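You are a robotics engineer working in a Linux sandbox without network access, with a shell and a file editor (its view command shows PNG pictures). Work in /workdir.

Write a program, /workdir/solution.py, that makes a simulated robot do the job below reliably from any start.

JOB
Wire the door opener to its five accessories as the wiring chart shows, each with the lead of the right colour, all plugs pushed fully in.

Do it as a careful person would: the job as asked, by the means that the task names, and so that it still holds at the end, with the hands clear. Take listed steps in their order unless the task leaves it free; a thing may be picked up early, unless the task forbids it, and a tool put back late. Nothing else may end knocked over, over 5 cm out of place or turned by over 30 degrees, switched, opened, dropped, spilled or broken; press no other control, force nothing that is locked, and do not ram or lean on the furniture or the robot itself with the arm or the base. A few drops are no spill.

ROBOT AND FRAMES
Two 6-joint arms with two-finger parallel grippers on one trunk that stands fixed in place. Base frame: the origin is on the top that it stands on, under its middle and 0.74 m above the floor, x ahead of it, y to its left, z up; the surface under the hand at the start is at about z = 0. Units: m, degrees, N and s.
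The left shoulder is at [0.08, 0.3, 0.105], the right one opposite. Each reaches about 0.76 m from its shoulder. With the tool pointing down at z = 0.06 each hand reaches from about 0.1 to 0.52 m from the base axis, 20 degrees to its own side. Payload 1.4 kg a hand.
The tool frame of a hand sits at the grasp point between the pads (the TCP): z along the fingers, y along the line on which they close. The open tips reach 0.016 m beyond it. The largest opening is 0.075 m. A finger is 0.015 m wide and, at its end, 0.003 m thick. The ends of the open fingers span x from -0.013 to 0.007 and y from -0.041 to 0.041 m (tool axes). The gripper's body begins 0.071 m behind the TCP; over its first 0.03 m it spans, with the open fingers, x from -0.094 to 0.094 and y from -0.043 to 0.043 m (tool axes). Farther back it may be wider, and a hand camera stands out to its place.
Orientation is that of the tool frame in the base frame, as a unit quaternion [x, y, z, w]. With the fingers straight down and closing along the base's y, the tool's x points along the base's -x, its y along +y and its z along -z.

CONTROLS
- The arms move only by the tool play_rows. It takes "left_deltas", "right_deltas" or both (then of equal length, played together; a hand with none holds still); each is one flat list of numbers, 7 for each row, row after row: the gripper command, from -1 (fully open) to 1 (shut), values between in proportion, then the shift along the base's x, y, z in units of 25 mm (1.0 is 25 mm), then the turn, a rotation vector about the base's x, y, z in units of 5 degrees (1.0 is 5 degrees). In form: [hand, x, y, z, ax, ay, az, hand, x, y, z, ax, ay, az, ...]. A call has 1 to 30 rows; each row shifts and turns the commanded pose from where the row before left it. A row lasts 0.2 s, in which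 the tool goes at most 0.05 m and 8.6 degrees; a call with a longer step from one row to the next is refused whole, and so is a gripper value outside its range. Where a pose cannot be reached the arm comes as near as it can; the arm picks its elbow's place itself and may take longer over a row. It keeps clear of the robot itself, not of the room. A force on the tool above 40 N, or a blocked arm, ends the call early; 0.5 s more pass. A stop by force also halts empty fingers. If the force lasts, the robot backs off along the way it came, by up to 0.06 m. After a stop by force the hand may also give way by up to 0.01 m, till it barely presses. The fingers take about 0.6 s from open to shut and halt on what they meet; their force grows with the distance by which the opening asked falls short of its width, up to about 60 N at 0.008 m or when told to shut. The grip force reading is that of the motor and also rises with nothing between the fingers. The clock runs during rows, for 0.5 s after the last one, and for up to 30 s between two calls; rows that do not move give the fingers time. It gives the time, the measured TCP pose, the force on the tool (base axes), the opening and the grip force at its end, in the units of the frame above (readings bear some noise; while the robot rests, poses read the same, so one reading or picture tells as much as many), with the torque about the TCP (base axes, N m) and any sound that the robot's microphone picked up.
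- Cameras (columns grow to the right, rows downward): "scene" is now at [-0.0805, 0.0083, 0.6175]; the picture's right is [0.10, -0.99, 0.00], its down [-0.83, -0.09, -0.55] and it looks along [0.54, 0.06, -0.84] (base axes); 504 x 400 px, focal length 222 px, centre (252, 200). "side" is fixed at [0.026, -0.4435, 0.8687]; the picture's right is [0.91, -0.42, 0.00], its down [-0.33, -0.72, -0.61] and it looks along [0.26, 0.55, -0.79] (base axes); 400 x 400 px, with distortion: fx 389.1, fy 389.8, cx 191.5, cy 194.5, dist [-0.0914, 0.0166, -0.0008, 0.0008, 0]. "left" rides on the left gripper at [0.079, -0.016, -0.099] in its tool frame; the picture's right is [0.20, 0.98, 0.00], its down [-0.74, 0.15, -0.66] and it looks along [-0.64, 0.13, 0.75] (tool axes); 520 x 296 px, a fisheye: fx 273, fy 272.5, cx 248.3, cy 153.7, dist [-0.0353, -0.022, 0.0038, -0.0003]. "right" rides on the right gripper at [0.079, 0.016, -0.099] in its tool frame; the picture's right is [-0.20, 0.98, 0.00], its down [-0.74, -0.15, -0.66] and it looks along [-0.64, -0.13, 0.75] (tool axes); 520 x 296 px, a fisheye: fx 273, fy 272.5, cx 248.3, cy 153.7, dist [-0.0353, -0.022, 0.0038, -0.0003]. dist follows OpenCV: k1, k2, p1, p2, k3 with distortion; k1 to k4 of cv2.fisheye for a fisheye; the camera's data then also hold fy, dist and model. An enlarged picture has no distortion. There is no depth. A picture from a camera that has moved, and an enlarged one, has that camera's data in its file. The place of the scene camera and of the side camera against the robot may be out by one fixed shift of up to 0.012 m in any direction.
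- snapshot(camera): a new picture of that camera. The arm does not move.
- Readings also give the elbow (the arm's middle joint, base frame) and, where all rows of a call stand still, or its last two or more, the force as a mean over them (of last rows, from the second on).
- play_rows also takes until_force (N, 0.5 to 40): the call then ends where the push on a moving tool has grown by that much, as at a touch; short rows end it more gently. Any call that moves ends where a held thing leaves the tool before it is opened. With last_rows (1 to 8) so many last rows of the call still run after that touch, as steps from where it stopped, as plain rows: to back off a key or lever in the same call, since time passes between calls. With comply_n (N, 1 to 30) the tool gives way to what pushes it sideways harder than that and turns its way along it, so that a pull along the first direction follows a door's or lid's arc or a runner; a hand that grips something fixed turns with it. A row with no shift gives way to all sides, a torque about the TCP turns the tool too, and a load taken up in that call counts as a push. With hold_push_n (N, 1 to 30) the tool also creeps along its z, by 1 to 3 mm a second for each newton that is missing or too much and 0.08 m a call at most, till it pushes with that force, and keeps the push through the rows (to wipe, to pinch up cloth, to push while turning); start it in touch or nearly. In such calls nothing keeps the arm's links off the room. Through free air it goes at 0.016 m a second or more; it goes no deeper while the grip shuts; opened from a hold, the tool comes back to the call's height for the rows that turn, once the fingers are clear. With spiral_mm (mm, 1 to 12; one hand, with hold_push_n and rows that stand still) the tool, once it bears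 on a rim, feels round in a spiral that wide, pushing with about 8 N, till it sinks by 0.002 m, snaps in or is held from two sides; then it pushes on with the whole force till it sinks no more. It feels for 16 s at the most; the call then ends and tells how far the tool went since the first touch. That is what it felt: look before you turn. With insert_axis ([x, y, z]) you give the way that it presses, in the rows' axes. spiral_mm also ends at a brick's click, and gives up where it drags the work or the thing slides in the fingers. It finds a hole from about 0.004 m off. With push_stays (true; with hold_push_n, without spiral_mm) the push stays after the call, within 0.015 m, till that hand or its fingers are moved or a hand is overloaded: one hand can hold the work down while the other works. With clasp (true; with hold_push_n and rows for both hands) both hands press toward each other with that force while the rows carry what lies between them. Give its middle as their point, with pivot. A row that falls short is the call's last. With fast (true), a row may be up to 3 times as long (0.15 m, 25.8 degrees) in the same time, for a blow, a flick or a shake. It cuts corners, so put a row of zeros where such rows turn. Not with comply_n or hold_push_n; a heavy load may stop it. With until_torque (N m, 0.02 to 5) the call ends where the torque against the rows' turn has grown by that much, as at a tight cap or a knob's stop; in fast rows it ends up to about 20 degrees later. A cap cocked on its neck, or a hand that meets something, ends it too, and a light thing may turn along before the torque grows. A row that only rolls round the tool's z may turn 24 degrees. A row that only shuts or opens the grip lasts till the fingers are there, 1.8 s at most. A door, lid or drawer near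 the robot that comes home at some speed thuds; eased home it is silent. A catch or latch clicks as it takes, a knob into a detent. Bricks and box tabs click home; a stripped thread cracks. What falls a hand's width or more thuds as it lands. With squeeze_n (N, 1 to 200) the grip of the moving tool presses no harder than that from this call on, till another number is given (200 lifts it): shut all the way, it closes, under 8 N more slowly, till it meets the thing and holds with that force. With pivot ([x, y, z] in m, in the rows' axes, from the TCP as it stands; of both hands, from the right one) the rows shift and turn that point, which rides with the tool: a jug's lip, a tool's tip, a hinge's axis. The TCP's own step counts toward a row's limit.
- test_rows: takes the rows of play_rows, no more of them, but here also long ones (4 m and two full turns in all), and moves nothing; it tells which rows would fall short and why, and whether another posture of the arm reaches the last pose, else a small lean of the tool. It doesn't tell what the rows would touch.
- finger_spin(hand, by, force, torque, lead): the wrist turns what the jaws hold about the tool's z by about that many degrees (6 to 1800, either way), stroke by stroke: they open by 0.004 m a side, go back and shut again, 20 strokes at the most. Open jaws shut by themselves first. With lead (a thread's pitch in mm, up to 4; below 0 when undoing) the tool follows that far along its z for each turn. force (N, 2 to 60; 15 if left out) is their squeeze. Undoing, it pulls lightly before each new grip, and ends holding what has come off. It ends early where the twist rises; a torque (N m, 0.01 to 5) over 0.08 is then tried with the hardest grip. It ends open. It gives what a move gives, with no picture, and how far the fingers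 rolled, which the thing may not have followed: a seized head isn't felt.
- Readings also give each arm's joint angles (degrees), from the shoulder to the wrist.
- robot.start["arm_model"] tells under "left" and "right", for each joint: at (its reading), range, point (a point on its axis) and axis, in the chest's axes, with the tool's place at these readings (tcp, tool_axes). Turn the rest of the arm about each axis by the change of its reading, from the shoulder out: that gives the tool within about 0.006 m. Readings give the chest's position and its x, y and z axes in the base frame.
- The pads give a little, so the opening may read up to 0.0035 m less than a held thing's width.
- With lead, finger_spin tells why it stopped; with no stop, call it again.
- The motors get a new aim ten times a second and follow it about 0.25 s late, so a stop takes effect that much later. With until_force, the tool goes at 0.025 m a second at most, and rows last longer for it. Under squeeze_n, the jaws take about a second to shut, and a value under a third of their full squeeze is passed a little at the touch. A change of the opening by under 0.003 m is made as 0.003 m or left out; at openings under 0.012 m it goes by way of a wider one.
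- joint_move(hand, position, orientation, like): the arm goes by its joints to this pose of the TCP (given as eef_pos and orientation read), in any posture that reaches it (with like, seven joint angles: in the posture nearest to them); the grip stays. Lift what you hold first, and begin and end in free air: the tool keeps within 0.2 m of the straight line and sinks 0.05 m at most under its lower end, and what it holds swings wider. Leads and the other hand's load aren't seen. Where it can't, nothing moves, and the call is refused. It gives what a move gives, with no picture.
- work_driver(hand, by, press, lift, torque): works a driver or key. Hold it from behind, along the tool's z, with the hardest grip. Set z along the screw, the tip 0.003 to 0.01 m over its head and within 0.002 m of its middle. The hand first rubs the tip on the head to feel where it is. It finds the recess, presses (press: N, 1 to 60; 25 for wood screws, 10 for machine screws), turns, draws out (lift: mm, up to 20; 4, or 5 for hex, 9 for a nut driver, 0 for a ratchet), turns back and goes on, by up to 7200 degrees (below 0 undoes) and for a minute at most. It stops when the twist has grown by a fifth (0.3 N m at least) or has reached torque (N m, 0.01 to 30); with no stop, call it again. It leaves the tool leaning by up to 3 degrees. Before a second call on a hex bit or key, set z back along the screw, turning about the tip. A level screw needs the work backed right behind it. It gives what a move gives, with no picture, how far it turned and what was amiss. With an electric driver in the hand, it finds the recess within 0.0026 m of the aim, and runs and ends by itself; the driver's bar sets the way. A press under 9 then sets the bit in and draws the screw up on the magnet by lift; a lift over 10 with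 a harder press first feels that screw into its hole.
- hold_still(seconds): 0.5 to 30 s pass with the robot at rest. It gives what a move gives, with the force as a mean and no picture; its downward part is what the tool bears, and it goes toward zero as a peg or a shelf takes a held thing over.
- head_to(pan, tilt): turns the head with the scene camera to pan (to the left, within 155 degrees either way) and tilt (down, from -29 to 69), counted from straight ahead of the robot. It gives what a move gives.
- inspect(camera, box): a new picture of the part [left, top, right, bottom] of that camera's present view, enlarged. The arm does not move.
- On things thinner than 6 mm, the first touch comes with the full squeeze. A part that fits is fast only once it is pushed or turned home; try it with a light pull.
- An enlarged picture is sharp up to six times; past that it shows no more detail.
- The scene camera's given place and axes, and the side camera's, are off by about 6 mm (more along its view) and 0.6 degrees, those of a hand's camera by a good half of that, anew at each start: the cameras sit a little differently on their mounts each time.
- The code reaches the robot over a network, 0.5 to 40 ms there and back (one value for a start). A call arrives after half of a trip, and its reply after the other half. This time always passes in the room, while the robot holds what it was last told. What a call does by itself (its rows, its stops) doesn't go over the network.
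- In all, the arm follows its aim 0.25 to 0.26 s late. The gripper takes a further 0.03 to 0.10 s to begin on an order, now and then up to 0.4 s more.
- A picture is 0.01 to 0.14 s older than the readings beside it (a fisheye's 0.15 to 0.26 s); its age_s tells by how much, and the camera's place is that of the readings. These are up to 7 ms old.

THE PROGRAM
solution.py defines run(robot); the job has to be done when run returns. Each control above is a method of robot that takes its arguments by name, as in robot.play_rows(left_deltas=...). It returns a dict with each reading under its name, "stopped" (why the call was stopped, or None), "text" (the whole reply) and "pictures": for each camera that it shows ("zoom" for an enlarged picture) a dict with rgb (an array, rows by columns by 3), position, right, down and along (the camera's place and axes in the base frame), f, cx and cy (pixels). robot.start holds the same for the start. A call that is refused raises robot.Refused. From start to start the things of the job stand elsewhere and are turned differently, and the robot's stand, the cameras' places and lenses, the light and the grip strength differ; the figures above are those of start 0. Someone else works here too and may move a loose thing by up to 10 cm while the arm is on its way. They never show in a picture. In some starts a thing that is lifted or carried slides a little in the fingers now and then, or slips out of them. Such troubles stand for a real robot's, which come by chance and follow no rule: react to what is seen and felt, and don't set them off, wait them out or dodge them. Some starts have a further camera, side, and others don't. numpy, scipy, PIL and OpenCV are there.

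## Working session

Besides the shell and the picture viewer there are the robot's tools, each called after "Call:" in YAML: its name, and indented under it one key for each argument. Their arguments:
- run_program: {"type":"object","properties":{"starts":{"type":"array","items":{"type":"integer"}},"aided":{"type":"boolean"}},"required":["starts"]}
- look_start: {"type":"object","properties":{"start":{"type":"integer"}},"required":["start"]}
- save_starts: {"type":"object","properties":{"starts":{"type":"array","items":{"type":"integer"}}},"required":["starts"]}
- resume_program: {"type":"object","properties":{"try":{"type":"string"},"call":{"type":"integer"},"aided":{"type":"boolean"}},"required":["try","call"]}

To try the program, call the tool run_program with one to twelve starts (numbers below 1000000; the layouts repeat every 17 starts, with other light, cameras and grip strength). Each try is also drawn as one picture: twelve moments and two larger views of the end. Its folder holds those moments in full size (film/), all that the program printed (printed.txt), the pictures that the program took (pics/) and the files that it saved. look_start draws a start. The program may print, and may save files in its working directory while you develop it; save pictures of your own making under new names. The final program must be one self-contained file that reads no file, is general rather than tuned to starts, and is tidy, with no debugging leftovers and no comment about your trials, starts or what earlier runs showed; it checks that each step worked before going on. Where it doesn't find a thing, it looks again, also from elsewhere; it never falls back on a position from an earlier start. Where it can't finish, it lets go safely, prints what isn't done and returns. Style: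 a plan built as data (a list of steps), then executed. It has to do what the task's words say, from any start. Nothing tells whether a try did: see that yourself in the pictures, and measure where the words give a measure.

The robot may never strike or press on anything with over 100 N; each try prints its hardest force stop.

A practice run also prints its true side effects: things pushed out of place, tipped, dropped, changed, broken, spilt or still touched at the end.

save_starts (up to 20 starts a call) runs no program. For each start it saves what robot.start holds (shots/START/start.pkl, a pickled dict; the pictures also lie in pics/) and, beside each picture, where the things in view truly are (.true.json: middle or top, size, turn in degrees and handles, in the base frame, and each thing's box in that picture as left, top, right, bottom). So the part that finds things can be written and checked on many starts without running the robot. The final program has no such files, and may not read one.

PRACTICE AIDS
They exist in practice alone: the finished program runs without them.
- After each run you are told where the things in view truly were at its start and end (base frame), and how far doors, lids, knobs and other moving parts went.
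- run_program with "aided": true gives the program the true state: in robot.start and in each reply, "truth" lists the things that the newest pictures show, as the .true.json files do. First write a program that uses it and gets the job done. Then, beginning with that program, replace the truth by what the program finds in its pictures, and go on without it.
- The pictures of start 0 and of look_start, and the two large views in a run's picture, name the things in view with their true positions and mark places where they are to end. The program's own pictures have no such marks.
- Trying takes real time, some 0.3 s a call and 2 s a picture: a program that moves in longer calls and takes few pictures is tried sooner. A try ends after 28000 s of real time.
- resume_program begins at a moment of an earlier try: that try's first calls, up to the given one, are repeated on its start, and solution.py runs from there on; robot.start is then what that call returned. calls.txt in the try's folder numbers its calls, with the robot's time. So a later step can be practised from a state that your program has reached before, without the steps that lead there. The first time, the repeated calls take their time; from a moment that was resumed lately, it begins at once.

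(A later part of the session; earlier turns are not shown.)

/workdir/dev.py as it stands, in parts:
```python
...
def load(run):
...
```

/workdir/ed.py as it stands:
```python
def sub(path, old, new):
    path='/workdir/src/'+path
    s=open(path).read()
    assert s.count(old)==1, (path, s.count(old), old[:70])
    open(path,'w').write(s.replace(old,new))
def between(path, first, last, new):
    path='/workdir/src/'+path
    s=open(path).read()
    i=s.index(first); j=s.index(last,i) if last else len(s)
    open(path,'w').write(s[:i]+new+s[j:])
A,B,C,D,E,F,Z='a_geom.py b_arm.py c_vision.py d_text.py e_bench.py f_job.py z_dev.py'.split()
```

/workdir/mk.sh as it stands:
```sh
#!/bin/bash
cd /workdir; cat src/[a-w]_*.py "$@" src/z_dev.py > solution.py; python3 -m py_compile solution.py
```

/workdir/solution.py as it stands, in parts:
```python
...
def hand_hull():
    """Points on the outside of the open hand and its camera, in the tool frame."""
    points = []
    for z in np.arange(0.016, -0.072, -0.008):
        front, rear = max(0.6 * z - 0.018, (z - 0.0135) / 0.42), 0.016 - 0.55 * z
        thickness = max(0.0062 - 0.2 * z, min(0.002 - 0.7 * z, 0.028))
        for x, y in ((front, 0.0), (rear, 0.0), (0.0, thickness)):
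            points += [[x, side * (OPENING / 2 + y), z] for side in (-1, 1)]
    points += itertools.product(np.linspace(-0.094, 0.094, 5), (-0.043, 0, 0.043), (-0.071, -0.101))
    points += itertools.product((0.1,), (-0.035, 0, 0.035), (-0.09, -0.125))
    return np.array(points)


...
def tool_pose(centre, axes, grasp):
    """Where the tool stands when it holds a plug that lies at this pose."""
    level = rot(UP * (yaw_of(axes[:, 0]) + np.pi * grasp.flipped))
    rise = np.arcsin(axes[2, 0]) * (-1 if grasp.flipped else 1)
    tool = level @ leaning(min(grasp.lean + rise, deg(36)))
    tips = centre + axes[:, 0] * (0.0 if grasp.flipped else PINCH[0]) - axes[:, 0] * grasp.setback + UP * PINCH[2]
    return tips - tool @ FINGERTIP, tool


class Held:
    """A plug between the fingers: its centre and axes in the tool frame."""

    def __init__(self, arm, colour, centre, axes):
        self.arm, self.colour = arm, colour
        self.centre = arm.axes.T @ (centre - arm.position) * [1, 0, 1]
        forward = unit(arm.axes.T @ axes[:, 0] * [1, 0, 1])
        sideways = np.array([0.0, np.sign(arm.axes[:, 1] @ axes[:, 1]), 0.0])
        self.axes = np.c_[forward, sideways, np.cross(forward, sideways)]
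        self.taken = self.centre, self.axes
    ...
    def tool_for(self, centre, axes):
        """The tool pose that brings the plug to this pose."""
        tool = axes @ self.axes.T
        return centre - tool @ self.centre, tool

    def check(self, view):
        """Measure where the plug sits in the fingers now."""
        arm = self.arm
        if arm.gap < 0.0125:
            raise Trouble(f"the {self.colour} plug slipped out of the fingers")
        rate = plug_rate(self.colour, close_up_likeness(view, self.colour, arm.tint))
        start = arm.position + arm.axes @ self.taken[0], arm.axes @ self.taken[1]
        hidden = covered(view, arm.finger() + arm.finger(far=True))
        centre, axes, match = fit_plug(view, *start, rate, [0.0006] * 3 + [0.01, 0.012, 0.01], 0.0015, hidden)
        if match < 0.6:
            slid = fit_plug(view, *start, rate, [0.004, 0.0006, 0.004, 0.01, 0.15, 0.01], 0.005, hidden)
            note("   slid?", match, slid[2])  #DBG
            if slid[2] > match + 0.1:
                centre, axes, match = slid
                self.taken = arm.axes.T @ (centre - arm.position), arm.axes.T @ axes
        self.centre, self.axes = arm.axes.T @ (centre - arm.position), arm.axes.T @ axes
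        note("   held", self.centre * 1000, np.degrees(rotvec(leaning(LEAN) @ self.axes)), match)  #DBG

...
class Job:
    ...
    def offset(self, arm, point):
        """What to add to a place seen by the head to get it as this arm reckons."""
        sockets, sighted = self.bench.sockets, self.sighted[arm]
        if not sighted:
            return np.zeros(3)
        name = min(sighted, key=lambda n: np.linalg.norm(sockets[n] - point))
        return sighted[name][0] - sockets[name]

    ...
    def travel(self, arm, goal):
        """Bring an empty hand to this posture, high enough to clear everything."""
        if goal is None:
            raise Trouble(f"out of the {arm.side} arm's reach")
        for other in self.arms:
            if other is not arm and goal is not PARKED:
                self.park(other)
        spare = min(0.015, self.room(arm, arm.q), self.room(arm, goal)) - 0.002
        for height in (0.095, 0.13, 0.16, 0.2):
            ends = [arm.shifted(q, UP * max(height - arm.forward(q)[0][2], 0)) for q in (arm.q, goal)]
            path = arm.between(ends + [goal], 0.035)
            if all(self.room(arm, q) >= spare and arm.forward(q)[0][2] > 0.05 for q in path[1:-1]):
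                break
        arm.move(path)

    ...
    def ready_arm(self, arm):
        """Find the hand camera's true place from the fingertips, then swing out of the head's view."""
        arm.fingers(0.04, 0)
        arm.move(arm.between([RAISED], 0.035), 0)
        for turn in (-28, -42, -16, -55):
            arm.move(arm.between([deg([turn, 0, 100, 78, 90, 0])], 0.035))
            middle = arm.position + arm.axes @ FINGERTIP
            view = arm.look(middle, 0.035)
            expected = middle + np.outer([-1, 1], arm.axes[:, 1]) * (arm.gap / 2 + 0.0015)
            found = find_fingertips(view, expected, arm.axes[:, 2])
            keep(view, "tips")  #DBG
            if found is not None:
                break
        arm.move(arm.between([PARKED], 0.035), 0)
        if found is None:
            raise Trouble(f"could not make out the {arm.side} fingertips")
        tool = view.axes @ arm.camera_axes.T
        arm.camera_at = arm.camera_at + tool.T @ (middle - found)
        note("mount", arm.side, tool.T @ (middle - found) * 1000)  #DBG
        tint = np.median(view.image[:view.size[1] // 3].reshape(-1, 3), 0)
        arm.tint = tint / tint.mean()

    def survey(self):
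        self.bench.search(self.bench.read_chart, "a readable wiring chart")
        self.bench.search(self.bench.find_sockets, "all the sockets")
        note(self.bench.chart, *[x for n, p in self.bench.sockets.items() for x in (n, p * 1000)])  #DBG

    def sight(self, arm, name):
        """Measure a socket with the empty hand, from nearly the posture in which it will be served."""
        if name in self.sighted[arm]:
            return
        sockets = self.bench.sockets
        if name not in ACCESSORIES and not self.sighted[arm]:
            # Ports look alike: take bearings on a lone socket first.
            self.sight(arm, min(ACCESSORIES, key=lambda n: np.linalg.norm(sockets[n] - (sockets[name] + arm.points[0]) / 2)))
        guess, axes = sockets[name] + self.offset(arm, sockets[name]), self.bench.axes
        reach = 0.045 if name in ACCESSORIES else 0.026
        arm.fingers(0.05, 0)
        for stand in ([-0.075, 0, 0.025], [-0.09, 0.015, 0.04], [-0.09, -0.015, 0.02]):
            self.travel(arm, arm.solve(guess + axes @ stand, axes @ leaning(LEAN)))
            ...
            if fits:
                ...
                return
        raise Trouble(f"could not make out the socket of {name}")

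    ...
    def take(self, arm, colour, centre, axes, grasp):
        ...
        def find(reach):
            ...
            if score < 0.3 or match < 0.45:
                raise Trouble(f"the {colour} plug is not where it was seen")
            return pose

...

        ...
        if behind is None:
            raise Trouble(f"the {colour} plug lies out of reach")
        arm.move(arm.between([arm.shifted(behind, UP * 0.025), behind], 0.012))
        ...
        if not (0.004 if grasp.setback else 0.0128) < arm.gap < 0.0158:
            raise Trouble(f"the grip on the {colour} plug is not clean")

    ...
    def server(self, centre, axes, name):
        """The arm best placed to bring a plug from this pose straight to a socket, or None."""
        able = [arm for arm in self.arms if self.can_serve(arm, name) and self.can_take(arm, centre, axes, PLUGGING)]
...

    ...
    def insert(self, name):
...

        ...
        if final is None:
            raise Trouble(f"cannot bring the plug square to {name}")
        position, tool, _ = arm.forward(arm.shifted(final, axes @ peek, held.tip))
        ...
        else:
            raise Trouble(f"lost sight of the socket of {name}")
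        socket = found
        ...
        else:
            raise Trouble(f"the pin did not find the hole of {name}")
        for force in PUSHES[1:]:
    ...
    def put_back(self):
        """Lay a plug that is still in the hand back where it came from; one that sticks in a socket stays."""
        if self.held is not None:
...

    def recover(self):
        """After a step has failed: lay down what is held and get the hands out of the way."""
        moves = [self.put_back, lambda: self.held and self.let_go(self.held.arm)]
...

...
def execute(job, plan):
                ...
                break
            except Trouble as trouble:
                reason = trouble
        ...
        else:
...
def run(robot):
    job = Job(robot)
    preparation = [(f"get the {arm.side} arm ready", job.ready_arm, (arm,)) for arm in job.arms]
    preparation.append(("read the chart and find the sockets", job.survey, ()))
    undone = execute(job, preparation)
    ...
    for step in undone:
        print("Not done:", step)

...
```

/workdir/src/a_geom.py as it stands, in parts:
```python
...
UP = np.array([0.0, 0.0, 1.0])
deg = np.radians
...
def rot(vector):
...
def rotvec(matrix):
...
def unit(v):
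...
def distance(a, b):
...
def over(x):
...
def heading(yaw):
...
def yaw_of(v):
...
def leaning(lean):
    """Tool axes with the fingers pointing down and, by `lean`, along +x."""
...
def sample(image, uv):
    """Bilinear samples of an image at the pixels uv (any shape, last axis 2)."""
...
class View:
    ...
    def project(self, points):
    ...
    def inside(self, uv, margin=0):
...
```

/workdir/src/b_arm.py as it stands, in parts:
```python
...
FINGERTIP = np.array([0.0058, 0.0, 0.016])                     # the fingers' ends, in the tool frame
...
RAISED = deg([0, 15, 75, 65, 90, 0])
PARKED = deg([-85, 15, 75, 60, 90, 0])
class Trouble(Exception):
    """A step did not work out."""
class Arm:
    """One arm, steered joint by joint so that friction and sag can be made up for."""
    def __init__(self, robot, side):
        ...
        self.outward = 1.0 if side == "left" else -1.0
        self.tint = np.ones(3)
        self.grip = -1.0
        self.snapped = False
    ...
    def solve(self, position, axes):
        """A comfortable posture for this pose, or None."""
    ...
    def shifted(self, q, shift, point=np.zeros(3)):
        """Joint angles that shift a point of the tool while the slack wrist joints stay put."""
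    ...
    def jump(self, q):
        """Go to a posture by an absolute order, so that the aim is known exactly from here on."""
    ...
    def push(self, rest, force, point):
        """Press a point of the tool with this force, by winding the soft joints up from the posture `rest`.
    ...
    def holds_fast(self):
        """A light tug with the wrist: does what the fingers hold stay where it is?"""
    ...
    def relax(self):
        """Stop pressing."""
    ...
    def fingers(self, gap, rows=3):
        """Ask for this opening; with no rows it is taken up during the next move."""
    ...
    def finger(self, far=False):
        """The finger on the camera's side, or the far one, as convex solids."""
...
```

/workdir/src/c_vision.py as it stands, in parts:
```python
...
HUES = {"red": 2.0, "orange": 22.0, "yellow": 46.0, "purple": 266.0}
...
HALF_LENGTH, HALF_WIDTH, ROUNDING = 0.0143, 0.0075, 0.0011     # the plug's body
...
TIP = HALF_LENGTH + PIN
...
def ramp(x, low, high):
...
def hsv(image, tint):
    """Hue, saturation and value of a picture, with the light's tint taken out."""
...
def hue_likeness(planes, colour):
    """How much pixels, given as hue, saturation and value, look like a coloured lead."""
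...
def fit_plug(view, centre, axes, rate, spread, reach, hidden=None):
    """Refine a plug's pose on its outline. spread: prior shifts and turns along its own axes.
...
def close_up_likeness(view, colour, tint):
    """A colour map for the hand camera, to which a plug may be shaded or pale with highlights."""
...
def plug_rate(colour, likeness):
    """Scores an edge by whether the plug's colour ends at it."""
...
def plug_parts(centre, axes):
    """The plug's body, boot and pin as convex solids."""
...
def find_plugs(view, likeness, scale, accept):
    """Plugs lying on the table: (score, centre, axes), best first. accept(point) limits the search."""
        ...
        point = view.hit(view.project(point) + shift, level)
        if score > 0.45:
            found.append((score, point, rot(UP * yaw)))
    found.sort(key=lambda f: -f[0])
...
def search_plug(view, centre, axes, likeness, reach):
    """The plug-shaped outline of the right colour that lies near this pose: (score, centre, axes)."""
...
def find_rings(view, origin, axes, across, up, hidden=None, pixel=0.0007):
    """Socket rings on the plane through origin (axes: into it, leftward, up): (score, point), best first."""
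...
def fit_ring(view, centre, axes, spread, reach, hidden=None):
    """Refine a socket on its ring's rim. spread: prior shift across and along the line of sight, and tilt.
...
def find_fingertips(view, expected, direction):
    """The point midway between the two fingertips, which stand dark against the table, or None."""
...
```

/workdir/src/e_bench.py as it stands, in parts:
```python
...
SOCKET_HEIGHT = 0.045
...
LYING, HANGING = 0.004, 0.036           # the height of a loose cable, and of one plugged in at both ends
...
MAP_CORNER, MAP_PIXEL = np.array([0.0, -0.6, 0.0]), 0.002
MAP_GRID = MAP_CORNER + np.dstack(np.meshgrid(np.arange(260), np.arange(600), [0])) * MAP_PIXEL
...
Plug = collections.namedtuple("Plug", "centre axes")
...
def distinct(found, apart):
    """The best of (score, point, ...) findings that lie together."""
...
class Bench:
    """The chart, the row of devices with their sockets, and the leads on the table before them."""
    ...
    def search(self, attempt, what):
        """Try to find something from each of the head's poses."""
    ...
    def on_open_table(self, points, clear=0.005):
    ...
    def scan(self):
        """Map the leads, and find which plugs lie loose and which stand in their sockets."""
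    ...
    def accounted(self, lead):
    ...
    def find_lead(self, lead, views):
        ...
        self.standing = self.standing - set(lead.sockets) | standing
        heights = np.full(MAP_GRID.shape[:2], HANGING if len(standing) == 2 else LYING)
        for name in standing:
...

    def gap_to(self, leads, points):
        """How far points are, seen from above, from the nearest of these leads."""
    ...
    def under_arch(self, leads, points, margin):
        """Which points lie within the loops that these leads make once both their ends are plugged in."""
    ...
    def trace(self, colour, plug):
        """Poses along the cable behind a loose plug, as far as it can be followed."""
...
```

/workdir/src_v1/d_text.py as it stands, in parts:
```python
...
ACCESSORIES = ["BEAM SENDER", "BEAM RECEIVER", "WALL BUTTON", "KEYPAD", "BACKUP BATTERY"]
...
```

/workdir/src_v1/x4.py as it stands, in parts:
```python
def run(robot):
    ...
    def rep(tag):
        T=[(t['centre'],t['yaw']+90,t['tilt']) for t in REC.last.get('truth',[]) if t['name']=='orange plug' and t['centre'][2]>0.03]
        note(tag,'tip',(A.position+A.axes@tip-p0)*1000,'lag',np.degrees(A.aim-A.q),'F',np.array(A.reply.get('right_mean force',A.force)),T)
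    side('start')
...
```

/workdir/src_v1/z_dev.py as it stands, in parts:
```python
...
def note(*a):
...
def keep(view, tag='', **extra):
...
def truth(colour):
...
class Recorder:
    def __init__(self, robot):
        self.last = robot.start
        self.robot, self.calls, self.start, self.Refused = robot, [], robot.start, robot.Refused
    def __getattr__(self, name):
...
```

View /workdir/v/a.png

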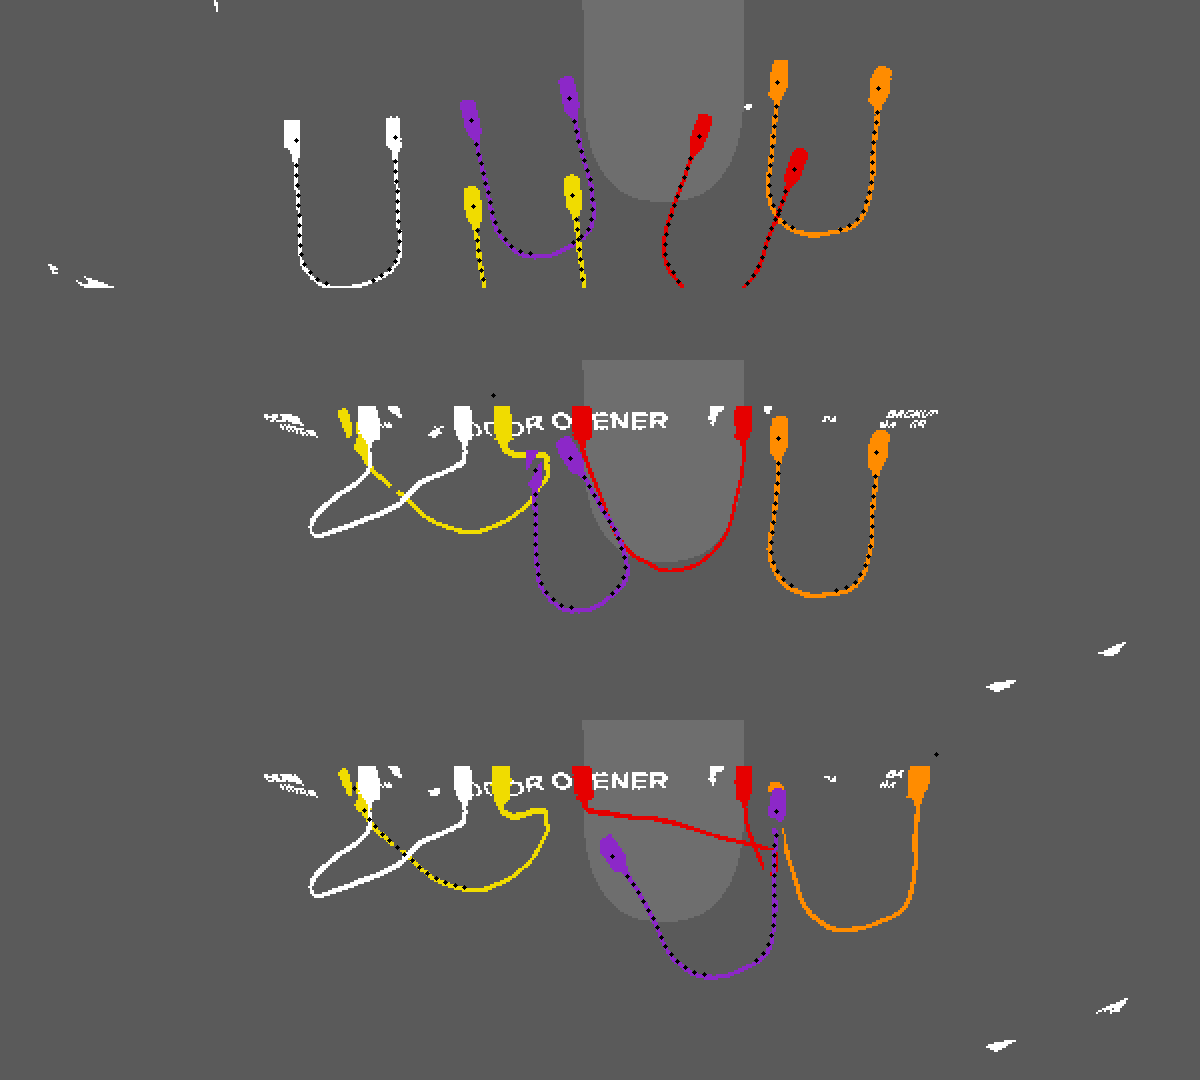

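```bash
cd /workdir && cat > e2.py <<'EOF'
from ed import *
sub(C, "        if score > 0.45:\n            found.append", "        if score > 0.45 and accept(point):\n            found.append")
between(E, "        heights = np.full(MAP_GRID", "    def gap_to", '''        to_seat = np.min([np.ones(MAP_GRID.shape[:2])] + [distance(MAP_GRID, self.seat(n)) for n in standing], 0)
        heights = np.maximum(HANGING if len(standing) == 2 else LYING, SOCKET_HEIGHT * ramp(to_seat, 0.18, 0.07))
        eye = self.whole.position
        behind = eye + (MAP_GRID - eye * [1, 1, 0]) * (eye[2] / (eye[2] - heights))[..., None]
        cable, found = np.zeros(heights.shape, bool), []

        def lies_loose(point):
            raised = point + (eye - point) * SOCKET_HEIGHT / eye[2]
            return self.on_open_table(point) and all(distance(raised, self.seat(name)) > 0.02 for name in standing)

        for (view, scale), likeness in zip(views, maps):
            uv = view.project(MAP_GRID + heights[..., None] * UP)
            cable |= (sample(likeness, uv) > 0.4) & view.inside(uv)
            if len(standing) < 2:
                found += find_plugs(view, likeness, scale, lies_loose)
        plugs = [Plug(centre, axes) for _, centre, axes in distinct(found, 0.02)[:2 - len(standing)]]
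        self.loose[lead.colour] = sorted(plugs, key=lambda plug: -plug.centre[1])
        _, pieces, sizes, _ = cv2.connectedComponentsWithStats(np.uint8(cable & self.on_open_table(behind)))
        bare = ((pieces == 0) | (sizes[pieces, cv2.CC_STAT_AREA] < 8)) & (to_seat > SOCKET_HEIGHT + 0.002)
        self.gaps[lead.colour] = cv2.distanceTransform(np.uint8(bare), cv2.DIST_L2, 5) * MAP_PIXEL

''')
EOF
python3 e2.py
cat > src/f_job.py <<'EOF'


# ---------------------------------------------------------------- holding a plug

LEAN = deg(30)                          # keeps the hand's body off the devices
PINCH_DEPTH = 0.0035                    # of the fingertips, below a plug's axis: clear of cables on the table
OPENING, NARROW, RELEASE = 0.03, 0.018, 0.025
HOVER, BEHIND = np.array([-0.02, 0.0, 0.055]), np.array([-0.018, 0.0, 0.008])

Grasp = collections.namedtuple("Grasp", "lean turn along")      # along: the fingertips' place on the plug
PLUGGING = Grasp(LEAN, 0.0, -0.0125)
SHIFTING = [Grasp(deg(lean), turn, -0.005 * np.cos(turn)) for turn in (0.0, np.pi) for lean in (30, 15, 3)]


def hand_hull():
    """Points on the outside of the open hand and its camera, in the tool frame."""
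    points = []
    for z in np.arange(0.016, -0.072, -0.008):
        front, rear = max(0.6 * z - 0.018, (z - 0.0135) / 0.42), 0.016 - 0.55 * z
        thickness = max(0.0062 - 0.2 * z, min(0.002 - 0.7 * z, 0.028))
        for x, y in ((front, 0.0), (rear, 0.0), (0.0, thickness)):
            points += [[x, side * (OPENING / 2 + y), z] for side in (-1, 1)]
    points += itertools.product(np.linspace(-0.094, 0.094, 5), (-0.043, 0, 0.043), (-0.071, -0.101))
    points += itertools.product((0.1,), (-0.035, 0, 0.035), (-0.09, -0.125))
    return np.array(points)


HULL = hand_hull()


def tool_pose(plug, grasp):
    """Where the tool stands when it holds a plug that lies at this pose."""
    forward = plug.axes[:, 0]
    rise = np.arcsin(forward[2]) * np.cos(grasp.turn)
    tool = rot(UP * (yaw_of(forward) + grasp.turn)) @ leaning(min(grasp.lean + rise, deg(36)))
    return plug.centre + forward * grasp.along - UP * PINCH_DEPTH - tool @ FINGERTIP, tool


def approach(arm, plug, grasp, way):
    """The posture that stands off from a grasp by `way` (ahead, leftward, up), or None."""
    position, tool = tool_pose(plug, grasp)
    q = arm.solve(position, tool)
    return None if q is None else arm.shifted(q, rot(UP * yaw_of(-tool[:, 0])) @ way)


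class Held:
    """A plug between the fingers: its centre and axes in the tool frame."""

    def __init__(self, arm, colour, plug):
        self.arm, self.colour, self.source = arm, colour, plug
        self.centre = arm.axes.T @ (plug.centre - arm.position) * [1, 0, 1]
        forward = unit(arm.axes.T @ plug.axes[:, 0] * [1, 0, 1])
        sideways = np.array([0.0, np.sign(arm.axes[:, 1] @ plug.axes[:, 1]), 0.0])
        self.axes = np.c_[forward, sideways, np.cross(forward, sideways)]
        self.taken = self.centre, self.axes

    @property
    def tip(self):
        return self.centre + self.axes[:, 0] * TIP

    def pose(self):
        return Plug(self.arm.position + self.arm.axes @ self.centre, self.arm.axes @ self.axes)

    def tool_for(self, plug):
        """The tool pose that brings the plug to this pose."""
        tool = plug.axes @ self.axes.T
        return plug.centre - tool @ self.centre, tool

    def feel(self):
        if self.arm.gap < 0.0125:
            raise Trouble(f"the {self.colour} plug slipped out of the fingers")

    def check(self, view):
        """Measure where the plug sits in the fingers now: it may have slid."""
        self.feel()
        arm = self.arm
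        rate = plug_rate(self.colour, close_up_likeness(view, self.colour, arm.tint))
        hidden = covered(view, arm.finger() + arm.finger(far=True))
        centre, axes = arm.position + arm.axes @ self.taken[0], arm.axes @ self.taken[1]
        *pose, match = fit_plug(view, centre, axes, rate, [0.0006] * 3 + [0.01, 0.012, 0.01], 0.0015, hidden)
        if match < 0.65:
            *slid, better = max((fit_plug(view, centre + axes @ [ahead, 0, up], axes @ rot([0, pitch, 0]), rate,
                                          [0.003, 0.0006, 0.003, 0.01, 0.1, 0.01], 0.003, hidden)
                                 for ahead in (0, -0.006, 0.006) for up in (0, -0.004, 0.004)
                                 for pitch in deg([0, -14, 14])), key=lambda fit: fit[2])
            note("   slid?", match, better)  #DBG
            if better > max(match + 0.12, 0.55):
                pose, match = slid, better
                self.taken = arm.axes.T @ (pose[0] - arm.position), arm.axes.T @ pose[1]
        if match < 0.35:
            raise Trouble(f"the {self.colour} plug does not show between the fingers")
        self.centre, self.axes = arm.axes.T @ (pose[0] - arm.position), arm.axes.T @ pose[1]
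        note("   held", self.centre * 1000, np.degrees(rotvec(leaning(LEAN) @ self.axes)), match)  #DBG

    def hides(self, view):
        return covered(view, self.arm.finger() + self.arm.finger(far=True) + plug_parts(*self.pose())[:2], 0.0008)

    def check_unhooked(self):
        """Make sure that no other cable has come up with the plug."""
        arm, plug = self.arm, self.pose()
        view = arm.look(plug.centre, 0.028)
        top = [[x, y, HALF_WIDTH] for x in np.linspace(-0.012, 0.012, 13) for y in (-0.004, 0, 0.004)]
        uv = view.project(plug.centre + np.array(top) @ plug.axes.T)
        planes = hsv(sample(view.image, uv)[None], arm.tint)
        foreign = max(hue_likeness(planes, colour).mean() for colour in HUES if colour != self.colour)
        keep(view, "lifted " + self.colour, tint=arm.tint)  #DBG
        note("   foreign", float(foreign))  #DBG
        if foreign > 0.1:
            raise Trouble(f"another cable lies across the {self.colour} plug")

    def haul(self, poses, step=0.02):
        """Move the plug through these poses, but stop if its cable holds it back."""
        arm = self.arm
        path = arm.line([self.tool_for(pose) for pose in poses], step=step)
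        if path is None:
            raise Trouble(f"the {arm.side} arm cannot carry the {self.colour} plug there")
        for part in np.array_split(path, (len(path) + 3) // 4):
            arm.move(part, 1)
            lag = arm.forward(part[-1])[0] - arm.position
            note("   haul", arm.position * 1000, lag * 1000, arm.gap * 1000)  #DBG
            self.feel()
            if np.linalg.norm(lag) > 0.024:
                raise Trouble(f"the {self.colour} lead is caught")


# ---------------------------------------------------------------- what the hands do

LOW_CARRY, HIGH_CARRY = 0.035, 0.075    # over the bare table, and over cables that hang from sockets
DRAW = 0.065
PUSHES = (14, 20, 24, 28, 31, 34, 37, 40, 44)
NUDGES = [(0, 0), (0, 0), (0, -1.5), (0, 1.5), (1.5, 0), (-1.5, 0)]     # mm, leftward and up


class Hands:
    """Both arms at the bench. Places are given as the head sees them; each arm reckons them a little differently."""

    def __init__(self, robot, bench):
        self.arms = [Arm(robot, side) for side in ("left", "right")]
        self.bench = bench
        self.sighted = {arm: {} for arm in self.arms}   # socket: its pose as that arm reckons it
        self.held = None

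    # ------------------------------------------------ getting about

    def offset(self, arm, point):
        """What to add to a place seen by the head to get it as this arm reckons."""
        sockets, sighted = self.bench.sockets, self.sighted[arm]
        if not sighted:
            return np.zeros(3)
        name = min(sighted, key=lambda n: distance(sockets[n], point))
        return sighted[name].centre - sockets[name]

    def reckoned(self, arm, plug):
        return Plug(plug.centre + self.offset(arm, plug.centre), plug.axes)

    def room(self, arm, q):
        """The hand's distance from the devices, the plugs that stand in them and the robot's own feet."""
        position, axes, _ = arm.forward(q)
        hull = position + HULL @ axes.T
        feet = [(other.points[0], 0.05) for other in self.arms] + [(np.zeros(3), 0.04)]
        room = min(distance(hull[:, :2], foot[:2]).min() - radius for foot, radius in feet)
        bench = self.bench
        boxes = [([0, bench.span[0], 0], [0.13, bench.span[1], 0.105])]
        for name, socket in bench.sockets.items():
            along = bench.local(socket)[1]
            if name in bench.standing:
                boxes.append(([-0.032, along - 0.008, 0.037], [0, along + 0.008, 0.053]))
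            if name.startswith("BEAM"):
                boxes.append(([-0.014, along - 0.013, 0.06], [0, along + 0.013, 0.088]))
        low, high = np.array(boxes).transpose(1, 0, 2)[:, :, None]
        local = bench.local(hull - self.offset(arm, position))
        return min(room, np.linalg.norm(over(np.maximum(low - local, local - high)), axis=-1).min())

    def can_take(self, arm, plug, grasp):
        plug = self.reckoned(arm, plug)
        postures = (approach(arm, plug, grasp, way) for way in (np.zeros(3), BEHIND, HOVER))
        return all(q is not None and self.room(arm, q) > 0.003 for q in postures)

    def can_serve(self, arm, name):
        seat = Plug(self.bench.seat(name), self.bench.axes)
        return distance(seat.centre, arm.points[0]) < 0.55 and arm.solve(*tool_pose(seat, PLUGGING)) is not None

    def nearest(self, point):
        return sorted(self.arms, key=lambda arm: distance(point, arm.points[0]))

    def server(self, plug, name):
        """The arm best placed to bring a plug from this pose straight to a socket, or None."""
        arms = self.nearest((2 * self.bench.sockets[name] + plug.centre) / 3)
        return next((arm for arm in arms if self.can_serve(arm, name) and self.can_take(arm, plug, PLUGGING)), None)

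    def travel(self, arm, goal):
        """Bring an empty hand to this posture, high enough to clear everything."""
        if goal is None:
            raise Trouble(f"out of the {arm.side} arm's reach")
        for other in self.arms:
            if other is not arm and goal is not PARKED:
                self.park(other)
        spare = min(0.015, self.room(arm, arm.q), self.room(arm, goal)) - 0.002
        for height in (0.11, 0.135, 0.16, 0.2):
            ends = [arm.shifted(q, UP * over(height - arm.forward(q)[0][2])) for q in (arm.q, goal)]
            path = arm.between(ends + [goal], 0.035)
            if all(self.room(arm, q) >= spare and arm.forward(q)[0][2] > 0.05 for q in path[1:-1]):
                break
        arm.move(path)

    def park(self, arm):
        if np.abs(arm.q - PARKED).max() > deg(8):
            self.travel(arm, PARKED)

    # ------------------------------------------------ getting ready

    def ready(self, arm):
        """Find the hand camera's true place from the fingertips, then swing out of the head's view."""
        arm.fingers(0.04, 0)
        arm.move(arm.between([RAISED], 0.035), 0)
        arm.jump(RAISED)
        for turn in (-28, -42, -16, -55):
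            arm.move(arm.between([deg([turn, 0, 100, 78, 90, 0])], 0.035))
            middle = arm.position + arm.axes @ FINGERTIP
            view = arm.look(middle, 0.035)
            expected = middle + np.outer([-1, 1], arm.axes[:, 1]) * (arm.gap / 2 + 0.0015)
            found = find_fingertips(view, expected, arm.axes[:, 2])
            keep(view, "tips")  #DBG
            if found is not None:
                break
        arm.move(arm.between([PARKED], 0.035), 0)
        if found is None:
            raise Trouble(f"could not make out the {arm.side} fingertips")
        tool = view.axes @ arm.camera_axes.T
        arm.camera_at = arm.camera_at + tool.T @ (middle - found)
        note("mount", arm.side, tool.T @ (middle - found) * 1000)  #DBG
        tint = np.median(view.image[:view.size[1] // 3].reshape(-1, 3), 0)
        arm.tint = tint / tint.mean()

    def take_bearings(self, arm, near):
        """Tie an arm's reckoning to the head's at an accessory's socket, which has no look-alike beside it."""
        if not self.sighted[arm]:
            free = [name for name in ACCESSORIES if name not in self.bench.standing and self.can_serve(arm, name)]
            if free:
                self.sight(arm, min(free, key=lambda name: distance(self.bench.sockets[name], near)))

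    def sight(self, arm, name):
        """Measure a socket with the empty hand, from nearly the posture in which it will be served."""
        socket, axes = self.bench.sockets[name], self.bench.axes
        if name not in ACCESSORIES:
            self.take_bearings(arm, socket)
        if name in self.sighted[arm]:
            return
        guess = socket + self.offset(arm, socket)
        reach = 0.045 if name in ACCESSORIES else 0.026
        arm.fingers(0.05, 0)
        for stand in ([-0.075, 0, 0.035], [-0.09, 0.015, 0.05], [-0.09, -0.015, 0.03]):
            self.travel(arm, arm.solve(guess + axes @ stand, axes @ leaning(LEAN)))
            view = arm.look(guess, reach + 0.003)
            rings = find_rings(view, guess, axes, (-reach, reach), (-0.035, 0.035))
            fits = [fit_ring(view, point, axes, (0.005, 0.02, 0.08), 0.002) for _, point in rings[:3]]
            keep(view, "sight " + name)  #DBG
            note("sight", name, *[x for f in fits for x in ((f[0] - guess) * 1000, np.degrees(rotvec(f[1])), f[2])])  #DBG
            fits = [f for f in fits if f[2] > 0.78 and abs((f[0] - guess) @ axes[:, 1]) < reach - 0.008]
            if fits:
                self.sighted[arm][name] = Plug(*max(fits, key=lambda f: f[2])[:2])
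                return
        raise Trouble(f"could not make out the socket of {name}")

    # ------------------------------------------------ taking and laying down

    def find(self, arm, colour, guess, reach):
        """The plug that the hand camera sees near this pose."""
        view = arm.look(guess.centre, reach + 0.022)
        likeness = close_up_likeness(view, colour, arm.tint)
        score, *pose = search_plug(view, guess.centre, rot(UP * yaw_of(guess.axes[:, 0])), likeness, reach)
        *pose, match = fit_plug(view, *pose, plug_rate(colour, likeness), [0.005] * 3 + [0.1, 0.07, 0.1], 0.002,
                                covered(view, arm.finger()))
        keep(view, "find " + colour, guess=tuple(guess), tint=arm.tint)  #DBG
        note("find", score, (pose[0] - guess.centre) * 1000, pose[0] * 1000, np.degrees(rotvec(pose[1])), match)  #DBG
        if score < 0.3 or match < 0.45:
            raise Trouble(f"the {colour} plug is not where it was seen")
        return Plug(*pose)

    def track(self, arm, colour, plug):
        view = arm.look(plug.centre, 0.028)
        rate = plug_rate(colour, close_up_likeness(view, colour, arm.tint))
        *pose, match = fit_plug(view, *plug, rate, [0.003] * 3 + [0.04] * 3, 0.003, covered(view, arm.finger()))
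        keep(view, "track " + colour, guess=tuple(plug), tint=arm.tint)  #DBG
        note("track", (pose[0] - plug.centre) * 1000, np.degrees(rotvec(pose[1])), match)  #DBG
        return Plug(*pose) if match > 0.55 else self.find(arm, colour, plug, 0.012)

    def take(self, arm, colour, plug, grasp):
        """Home in on a plug with the hand camera, come at it from behind and grip it."""
        self.take_bearings(arm, plug.centre)
        plug = self.reckoned(arm, plug)
        arm.fingers(OPENING, 0)
        self.travel(arm, approach(arm, plug, grasp, HOVER))
        plug = self.find(arm, colour, plug, 0.027)
        behind = approach(arm, plug, grasp, BEHIND)
        if behind is None:
            raise Trouble(f"the {colour} plug lies out of reach")
        arm.fingers(NARROW, 0)      # so that no other cable gets between them on the way down
        arm.move(arm.between([arm.shifted(behind, UP * 0.025), behind], 0.012), 0)
        arm.fingers(OPENING, 1)
        for attempt in range(4):
            plug = self.track(arm, colour, plug)
            error = tool_pose(plug, grasp)[0] - arm.position
            miss = np.abs(error @ plug.axes / [0.0015, 0.003, 0.0015]).max()
            if miss < 1 or attempt == 3:
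                break
            arm.shift(error, tries=1)
        if miss > 3:
            raise Trouble(f"something keeps the hand from the {colour} plug")
        self.held = Held(arm, colour, plug)
        arm.fingers(0.0, 5)
        note("grip", arm.gap * 1000, self.held.centre * 1000, np.degrees(rotvec(leaning(LEAN) @ self.held.axes)), "err", error @ plug.axes * 1000)  #DBG
        if not 0.0128 < arm.gap < 0.0155:
            raise Trouble(f"the grip on the {colour} plug is not clean")

    def lift(self):
        """Draw the held plug from under whatever lies over its pin, and raise it well clear of the devices."""
        held, bench = self.held, self.bench
        centre, axes = held.pose()
        seen = centre - self.offset(held.arm, centre)
        others = [lead for lead in bench.leads if lead.colour != held.colour]
        pinned = bench.gap_to(others, seen + np.outer([0.012, 0.022], axes[:, 0])).min() < 0.012
        drawn = centre + UP * 0.003 - heading(yaw_of(axes[:, 0])) * (0.035 if pinned else 0.004)
        away = bench.axes[:, 0] * over(bench.local(seen + drawn - centre)[0] + 0.065)
        held.haul([Plug(drawn, axes), Plug(drawn - away + UP * 0.024, axes)])
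        held.check_unhooked()

    def carry(self, goal):
        """Carry the held plug, over any cable that hangs in its way, to this pose (as its arm reckons)."""
        held, bench = self.held, self.bench
        start = held.pose()
        offset = self.offset(held.arm, start.centre)
        hanging = [lead for lead in bench.leads if lead.colour != held.colour and bench.standing & set(lead.sockets)]
        crosses = bench.gap_to(hanging, np.linspace(start.centre, goal.centre, 30) - offset).min() < 0.05
        height = max((HIGH_CARRY if crosses else LOW_CARRY) + offset[2], goal.centre[2])
        held.haul([Plug(pose.centre * [1, 1, 0] + UP * height, pose.axes) for pose in (start, goal)] + [goal])

    def let_go(self, arm):
        arm.fingers(RELEASE)
        self.held = None
        back = heading(yaw_of(arm.axes[:, 0])) * 0.02 - self.bench.axes[:, 0] * 0.005
        arm.move(arm.between([arm.shifted(arm.q, back + UP * 0.035)], 0.015), 0)

    def move_plug(self, arm, colour, plug, grasp, place):
        """Lay a plug down somewhere else."""
        self.take(arm, colour, plug, grasp)
        self.lift()
        table = self.held.source.centre[2]
        centre, axes = self.reckoned(arm, place)
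        self.carry(Plug(centre * [1, 1, 0] + UP * min(table, centre[2] + 0.004), axes))
        self.let_go(arm)

    def draw_by_cable(self, arm, spot, grasp):
        """Pinch a cable where it lies on the table and draw it back along itself."""
        self.take_bearings(arm, spot.centre)
        spot = self.reckoned(arm, Plug(spot.centre * [1, 1, 0], spot.axes))
        arm.fingers(OPENING, 0)
        self.travel(arm, approach(arm, spot, grasp, UP * HOVER[2]))
        arm.move(arm.between([approach(arm, spot, grasp, UP * 0.012)], 0.012), 1)
        arm.shift(tool_pose(spot, grasp)[0] - arm.position, tries=1)
        arm.fingers(0.0, 5)
        caught = arm.gap > 0.0005
        note("cable grip", arm.gap * 1000, (tool_pose(spot, grasp)[0] - arm.position) * 1000)  #DBG
        if caught:
            drawn = Plug(spot.centre - spot.axes[:, 0] * DRAW, spot.axes)
            arm.move(arm.between([approach(arm, end, grasp, UP * 0.009) for end in (spot, drawn)], 0.012))
        self.let_go(arm)
        if not caught:
            raise Trouble("the fingers missed the cable")

    def put_back(self):
        """Lay a plug that is still in the hand back where it came from; one that sticks in a socket stays."""
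        held, bench = self.held, self.bench
        held.arm.relax()
        held.feel()
        centre, axes = held.pose()
        if centre[2] < held.source.centre[2] + 0.012:
            return
        away = bench.axes[:, 0] * over(bench.local(centre - self.offset(held.arm, centre))[0] + 0.055)
        held.haul([Plug(centre - away, axes)], 0.008)
        try:
            self.carry(held.source)
        except Trouble:
            held.arm.relax()
            held.feel()
            centre, axes = held.pose()
            held.haul([Plug(centre * [1, 1, 0] + UP * held.source.centre[2], axes)])

    def recover(self):
        """After a step has failed: lay down what is held and get the hands out of the way."""
        moves = [self.put_back, functools.partial(self.let_go, self.held.arm)] if self.held else []
        if self.bench.sockets:
            moves += [functools.partial(self.park, arm) for arm in self.arms for _ in range(2)]
        for move in moves:
            with contextlib.suppress(Trouble):
                move()

    # ------------------------------------------------ plugging in

    def bring_before(self, name):
        """Carry the held plug to where the socket's ring shows between the fingers."""
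        held, arm = self.held, self.held.arm
        socket, axes = self.sighted[arm][name]
        final = arm.solve(*held.tool_for(Plug(socket - axes[:, 0] * TIP, axes)))
        if final is None:
            raise Trouble(f"cannot bring the plug square to {name}")
        position, tool, _ = arm.forward(arm.shifted(final, axes @ arm.peek, held.tip))
        self.carry(Plug(position + tool @ held.centre, tool @ held.axes))

    def enter(self, name):
        """Steer the held plug's pin into the socket's hole, by sight and by touch."""
        held, arm = self.held, self.held.arm
        socket, axes = self.sighted[arm][name]
        inward = axes[:, 0]

        def tip():
            return arm.position + arm.axes @ held.tip

        def go(place, tries=1):
            arm.shift(socket + axes @ place - tip(), held.tip, tries=tries)

        def look(search, depth_spread):
            view = arm.look([socket, held.pose().centre - inward * HALF_LENGTH], 0.015)
            keep(view, "aim " + name, tint=arm.tint)  #DBG
            held.check(view)
            hidden = held.hides(view)
            rings = find_rings(view, socket, axes, (-0.02, 0.02), (-0.02, 0.02), hidden) if search else []
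            guess = rings[0][1] if rings else socket
            centre, _, match = fit_ring(view, guess, axes, (0.003, depth_spread, 0.004), 0.0025, hidden)
            note("   ring", len(rings), (centre - socket) @ axes * 1000, match, "tip", (tip() - centre) @ axes * 1000, truth(held.colour))  #DBG
            return centre if match > (0.4 if search else 0.12) else None

        for aside in ((0, 0, 0), (-0.008, 0, -0.006), (-0.008, 0.007, -0.003), (-0.008, -0.007, -0.003)):
            if distance(tip(), socket + axes @ (arm.peek + aside)) > 0.006:
                go(arm.peek + aside)
            found = look(True, 0.003)
            if found is not None:
                break
        else:
            raise Trouble(f"lost sight of the socket of {name}")
        if np.linalg.norm(rotvec(axes.T @ held.pose().axes)) > deg(8):
            raise Trouble(f"the {held.colour} plug has turned in the fingers")
        socket = found
        for nudge in NUDGES:
            aim = np.r_[0.0, nudge] * 0.001
            for stand_off in (0.013, 0.006):
                go(aim - [stand_off, 0, 0])
                found = look(False, 0.0005)
                socket = socket if found is None else found
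            go(aim - [0.001, 0, 0], 2)
            go(aim + [0.005, 0, 0])
            note("   touch", (tip() - socket) @ axes * 1000, np.degrees(rotvec(axes.T @ held.pose().axes)), truth(held.colour))  #DBG
            rest = arm.q.copy()
            for force in (6, PUSHES[0]):
                arm.push(rest, inward * force, held.tip)
            arm.relax()
            touch = tip()
            note("   pressed", (touch - socket) @ axes * 1000, truth(held.colour))  #DBG
            if arm.snapped or arm.holds_fast():
                return
            # The pin met the face beside the hole, and that tells how far away the face really is.
            sight_line = socket - arm.position - arm.axes @ arm.camera_at
            beyond = np.clip((touch - socket) @ inward - 0.002, -0.006, 0.006)
            note("   MISS", beyond * 1000)  #DBG
            socket = socket + sight_line * beyond / (sight_line @ inward)
        raise Trouble(f"the pin did not find the hole of {name}")

    def push_home(self):
        """Push a plug whose pin is in the hole, harder and harder, until it snaps."""
        held, arm = self.held, self.held.arm
        for _ in range(3):
            inward = heading(yaw_of(held.pose().axes[:, 0]))
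            rest = arm.shifted(arm.q, inward * 0.003, held.tip)
            for force in PUSHES[1:]:
                if arm.snapped:
                    break
                arm.push(rest, inward * force, held.tip)
                note("   push", force, np.array(arm.reply.get(arm.side + "_mean force", arm.force)), truth(held.colour))  #DBG
                if arm.obstructed and force > 26:
                    break
            obstructed = arm.obstructed
            arm.relax()
            if arm.snapped or not obstructed:
                break
            # The fingers have met the device before the plug is home: hold it farther back.
            plug = held.pose()
            arm.fingers(NARROW)
            arm.shift(-inward * 0.0035, tries=2)
            held = self.held = Held(arm, held.colour, plug)
            arm.fingers(0.0, 4)
            note("   regrip", arm.gap * 1000)  #DBG
        return arm.snapped


# ---------------------------------------------------------------- the job

SLACK = 0.22                            # how far apart a lead's ends may be before the loose one is dragged
ARCH_MARGIN = 0.03                      # room for the fingers beside a hanging cable
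PLACES = [Plug(np.array([x, y, HALF_WIDTH]), rot(UP * yaw)) for x in np.arange(0.15, 0.37, 0.0125)
          for y in np.arange(-0.5, 0.501, 0.0125) for yaw in deg([0, -30, 30])]
MOVES, ATTEMPTS, ROUNDS = 6, 3, 3

End = collections.namedtuple("End", "lead plug socket side mate mate_socket")   # side: 1 for the left end, else -1


class Job:
    """Decides which plug goes where, and in what order, so that no cable traps another's plug."""

    def __init__(self, robot):
        self.bench = Bench(robot)
        self.hands = Hands(robot, self.bench)
        self.seated = set()         # sockets in which a plug has snapped home
        self.order = []
        self.up_to_date = False     # whether the head has looked since the hands last worked
        self.awkward = None         # where a plug lay that could not be taken

    def survey(self):
        self.bench.search(self.bench.read_chart, "a readable wiring chart")
        self.bench.search(self.bench.find_sockets, "all the sockets")
        note(self.bench.chart, *[x for n, p in self.bench.sockets.items() for x in (n, p * 1000)])  #DBG

    def look_over(self, leads):
        """Bring the picture of the table up to date; look from elsewhere if one of these leads doesn't show."""
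        def attempt():
            if not self.up_to_date:
                self.bench.scan()
                self.seated -= self.bench.empty
            self.up_to_date = all(self.bench.accounted(lead) for lead in leads)
            return self.up_to_date

        for arm in self.hands.arms:
            self.hands.park(arm)
        with contextlib.suppress(Trouble):
            self.bench.search(attempt, "every plug")

    def done(self, lead):
        return len(self.seated & set(lead.sockets))

    def loose_ends(self, lead):
        """The lead's plugs on the table, each with its socket: the left plug goes to the left one."""
        bench = self.bench
        plugs = bench.loose[lead.colour]
        sockets = [name for name in lead.sockets if name not in bench.standing | self.seated]
        if len(plugs) == 1:
            sockets.sort(key=lambda name: distance(bench.sockets[name], plugs[0].centre))
        ends = []
        for index, (plug, name) in enumerate(zip(plugs, sockets)):
            left = name == lead.sockets[0]
            other = lead.sockets[int(left)]
            mate = plugs[1 - index].centre if len(plugs) == len(sockets) == 2 else bench.seat(other)
            ends.append(End(lead, plug, name, 1 if left else -1, mate, other))
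        return ends

    # ------------------------------------------------ keeping the plugs free

    def choose_order(self):
        """The order of the leads in which the fewest plugs have to be moved out of the way."""
        bench = self.bench
        todo = [lead for lead in bench.leads if self.done(lead) < 2]
        span = {lead: distance(*(bench.sockets[name] for name in lead.sockets)) for lead in todo}

        def cost(first, later):
            buried = sum(bench.under_arch([first], end.plug.centre, ARCH_MARGIN) for end in self.loose_ends(later))
            crowded = sum(bench.gap_to([later], end.plug.centre) < 0.013 for end in self.loose_ends(first))
            return buried + 0.4 * crowded + 0.1 * (span[first] > span[later])

        costs = {pair: cost(*pair) for pair in itertools.permutations(todo, 2)}
        self.order = min(itertools.permutations(todo),
                         key=lambda order: sum(costs[pair] for pair in itertools.combinations(order, 2)))
        note("order", *[lead.colour for lead in self.order], float(sum(costs[pair] for pair in itertools.combinations(self.order, 2))))  #DBG

    def arches_before(self, lead):
        """The other leads that will hang from their sockets by the time this one is plugged in."""
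        later = self.order[self.order.index(lead):]
        return [other for other in self.bench.leads if other not in later]

    def strain(self, end, points, other):
        """How ill a plug at these points goes with its lead's other end being at `other`: dragged, or crossed."""
        return over(distance(points, other) - SLACK) + over(0.04 - end.side * (points - other)[..., 1])

    def covered(self, end):
        """Whether another cable is in the way of gripping this plug."""
        bench, (centre, axes) = self.bench, end.plug
        others = [lead for lead in bench.leads if lead is not end.lead]
        hanging = [lead for lead in others if self.done(lead) == 2]
        body = centre + np.outer([-0.012, -0.006, 0.0], axes[:, 0])
        return (bench.under_arch(hanging, centre, -0.005) or bench.gap_to(hanging, body).min() < 0.015
                or bench.gap_to(others, body).min() < 0.002
                or self.awkward is not None and distance(self.awkward, centre) < 0.015)

    def best_move(self, end):
        """The best way to lay this plug somewhere free and handy: (cost, arm, grasp, place), or None."""
        bench, hands = self.bench, self.hands
        points = np.array([place.centre for place in PLACES])
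        forward = np.array([place.axes[:, 0] for place in PLACES])
        footprint = points[:, None] + forward[:, None] * np.array([[0.022], [0], [-0.02], [-0.04]])
        others = [lead for lead in bench.leads if lead is not end.lead]
        costs = (0.3 * distance(points, end.plug.centre) + 0.2 * distance(points, bench.seat(end.socket))
                 + 0.03 * np.abs(forward[:, 1]) + 5 * over(0.028 - bench.gap_to(others, footprint).min(1))
                 + 3 * self.strain(end, points, end.mate + [0, 0.02 * end.side, 0])
                 + self.strain(end, points, bench.seat(end.mate_socket))
                 + bench.under_arch(self.arches_before(end.lead), points, ARCH_MARGIN + 0.012))
        ways = [(arm, grasp) for grasp in SHIFTING for arm in hands.nearest(end.plug.centre)
                if hands.can_take(arm, end.plug, grasp)]
        for index in np.argsort(costs)[:600]:
            place = PLACES[index]
            if ways and bench.on_open_table(place.centre, 0.06) and hands.server(place, end.socket):
                for arm, grasp in ways:
                    if hands.can_take(arm, place, grasp):
                        return costs[index], arm, grasp, place
        return None

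    def shift(self, end):
        """Move a plug to a better place: by itself if it can be gripped, or else by its cable."""
        move = None if self.covered(end) else self.best_move(end)
        if move is None:
            return self.draw_clear(end)
        cost, arm, grasp, place = move
        note("-- shift", end.lead.colour, end.plug.centre * 1000, arm.side, np.degrees(np.array(grasp[:2])), place.centre * 1000, np.degrees(yaw_of(place.axes[:, 0])), cost)  #DBG
        self.up_to_date, self.awkward = False, end.plug.centre
        self.hands.move_plug(arm, end.lead.colour, end.plug, grasp, place)
        self.awkward = None

    def draw_clear(self, end):
        bench, hands = self.bench, self.hands
        others = [lead for lead in bench.leads if lead is not end.lead]
        hanging = [lead for lead in others if self.done(lead) == 2]
        spots = bench.trace(end.lead.colour, end.plug)[2:]
        spots.sort(key=lambda spot: 0.1 * distance(spot.centre, end.plug.centre)
                   + over(0.022 - bench.gap_to(others, spot.centre))
                   + 0.03 * bench.under_arch(hanging, spot.centre, 0.015))
        self.up_to_date, self.awkward = False, None
        for spot, grasp in itertools.product(spots, [SHIFTING[i] for i in (1, 2, 4, 5)]):
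            drawn = Plug(spot.centre - spot.axes[:, 0] * DRAW, spot.axes)
            for arm in hands.nearest(spot.centre):
                if hands.can_take(arm, spot, grasp) and hands.can_take(arm, drawn, grasp):
                    note("-- draw", end.lead.colour, end.plug.centre * 1000, arm.side, np.degrees(np.array(grasp[:2])), spot.centre * 1000, np.degrees(yaw_of(spot.axes[:, 0])))  #DBG
                    return hands.draw_by_cable(arm, spot, grasp)
        raise Trouble(f"neither hand gets to the {end.lead.colour} plug or its cable")

    def make_room(self, lead):
        """Move the plugs of the leads still to come from where this one is going to hang."""
        later = self.order[self.order.index(lead) + 1:]
        for _ in range(MOVES):
            self.look_over([])
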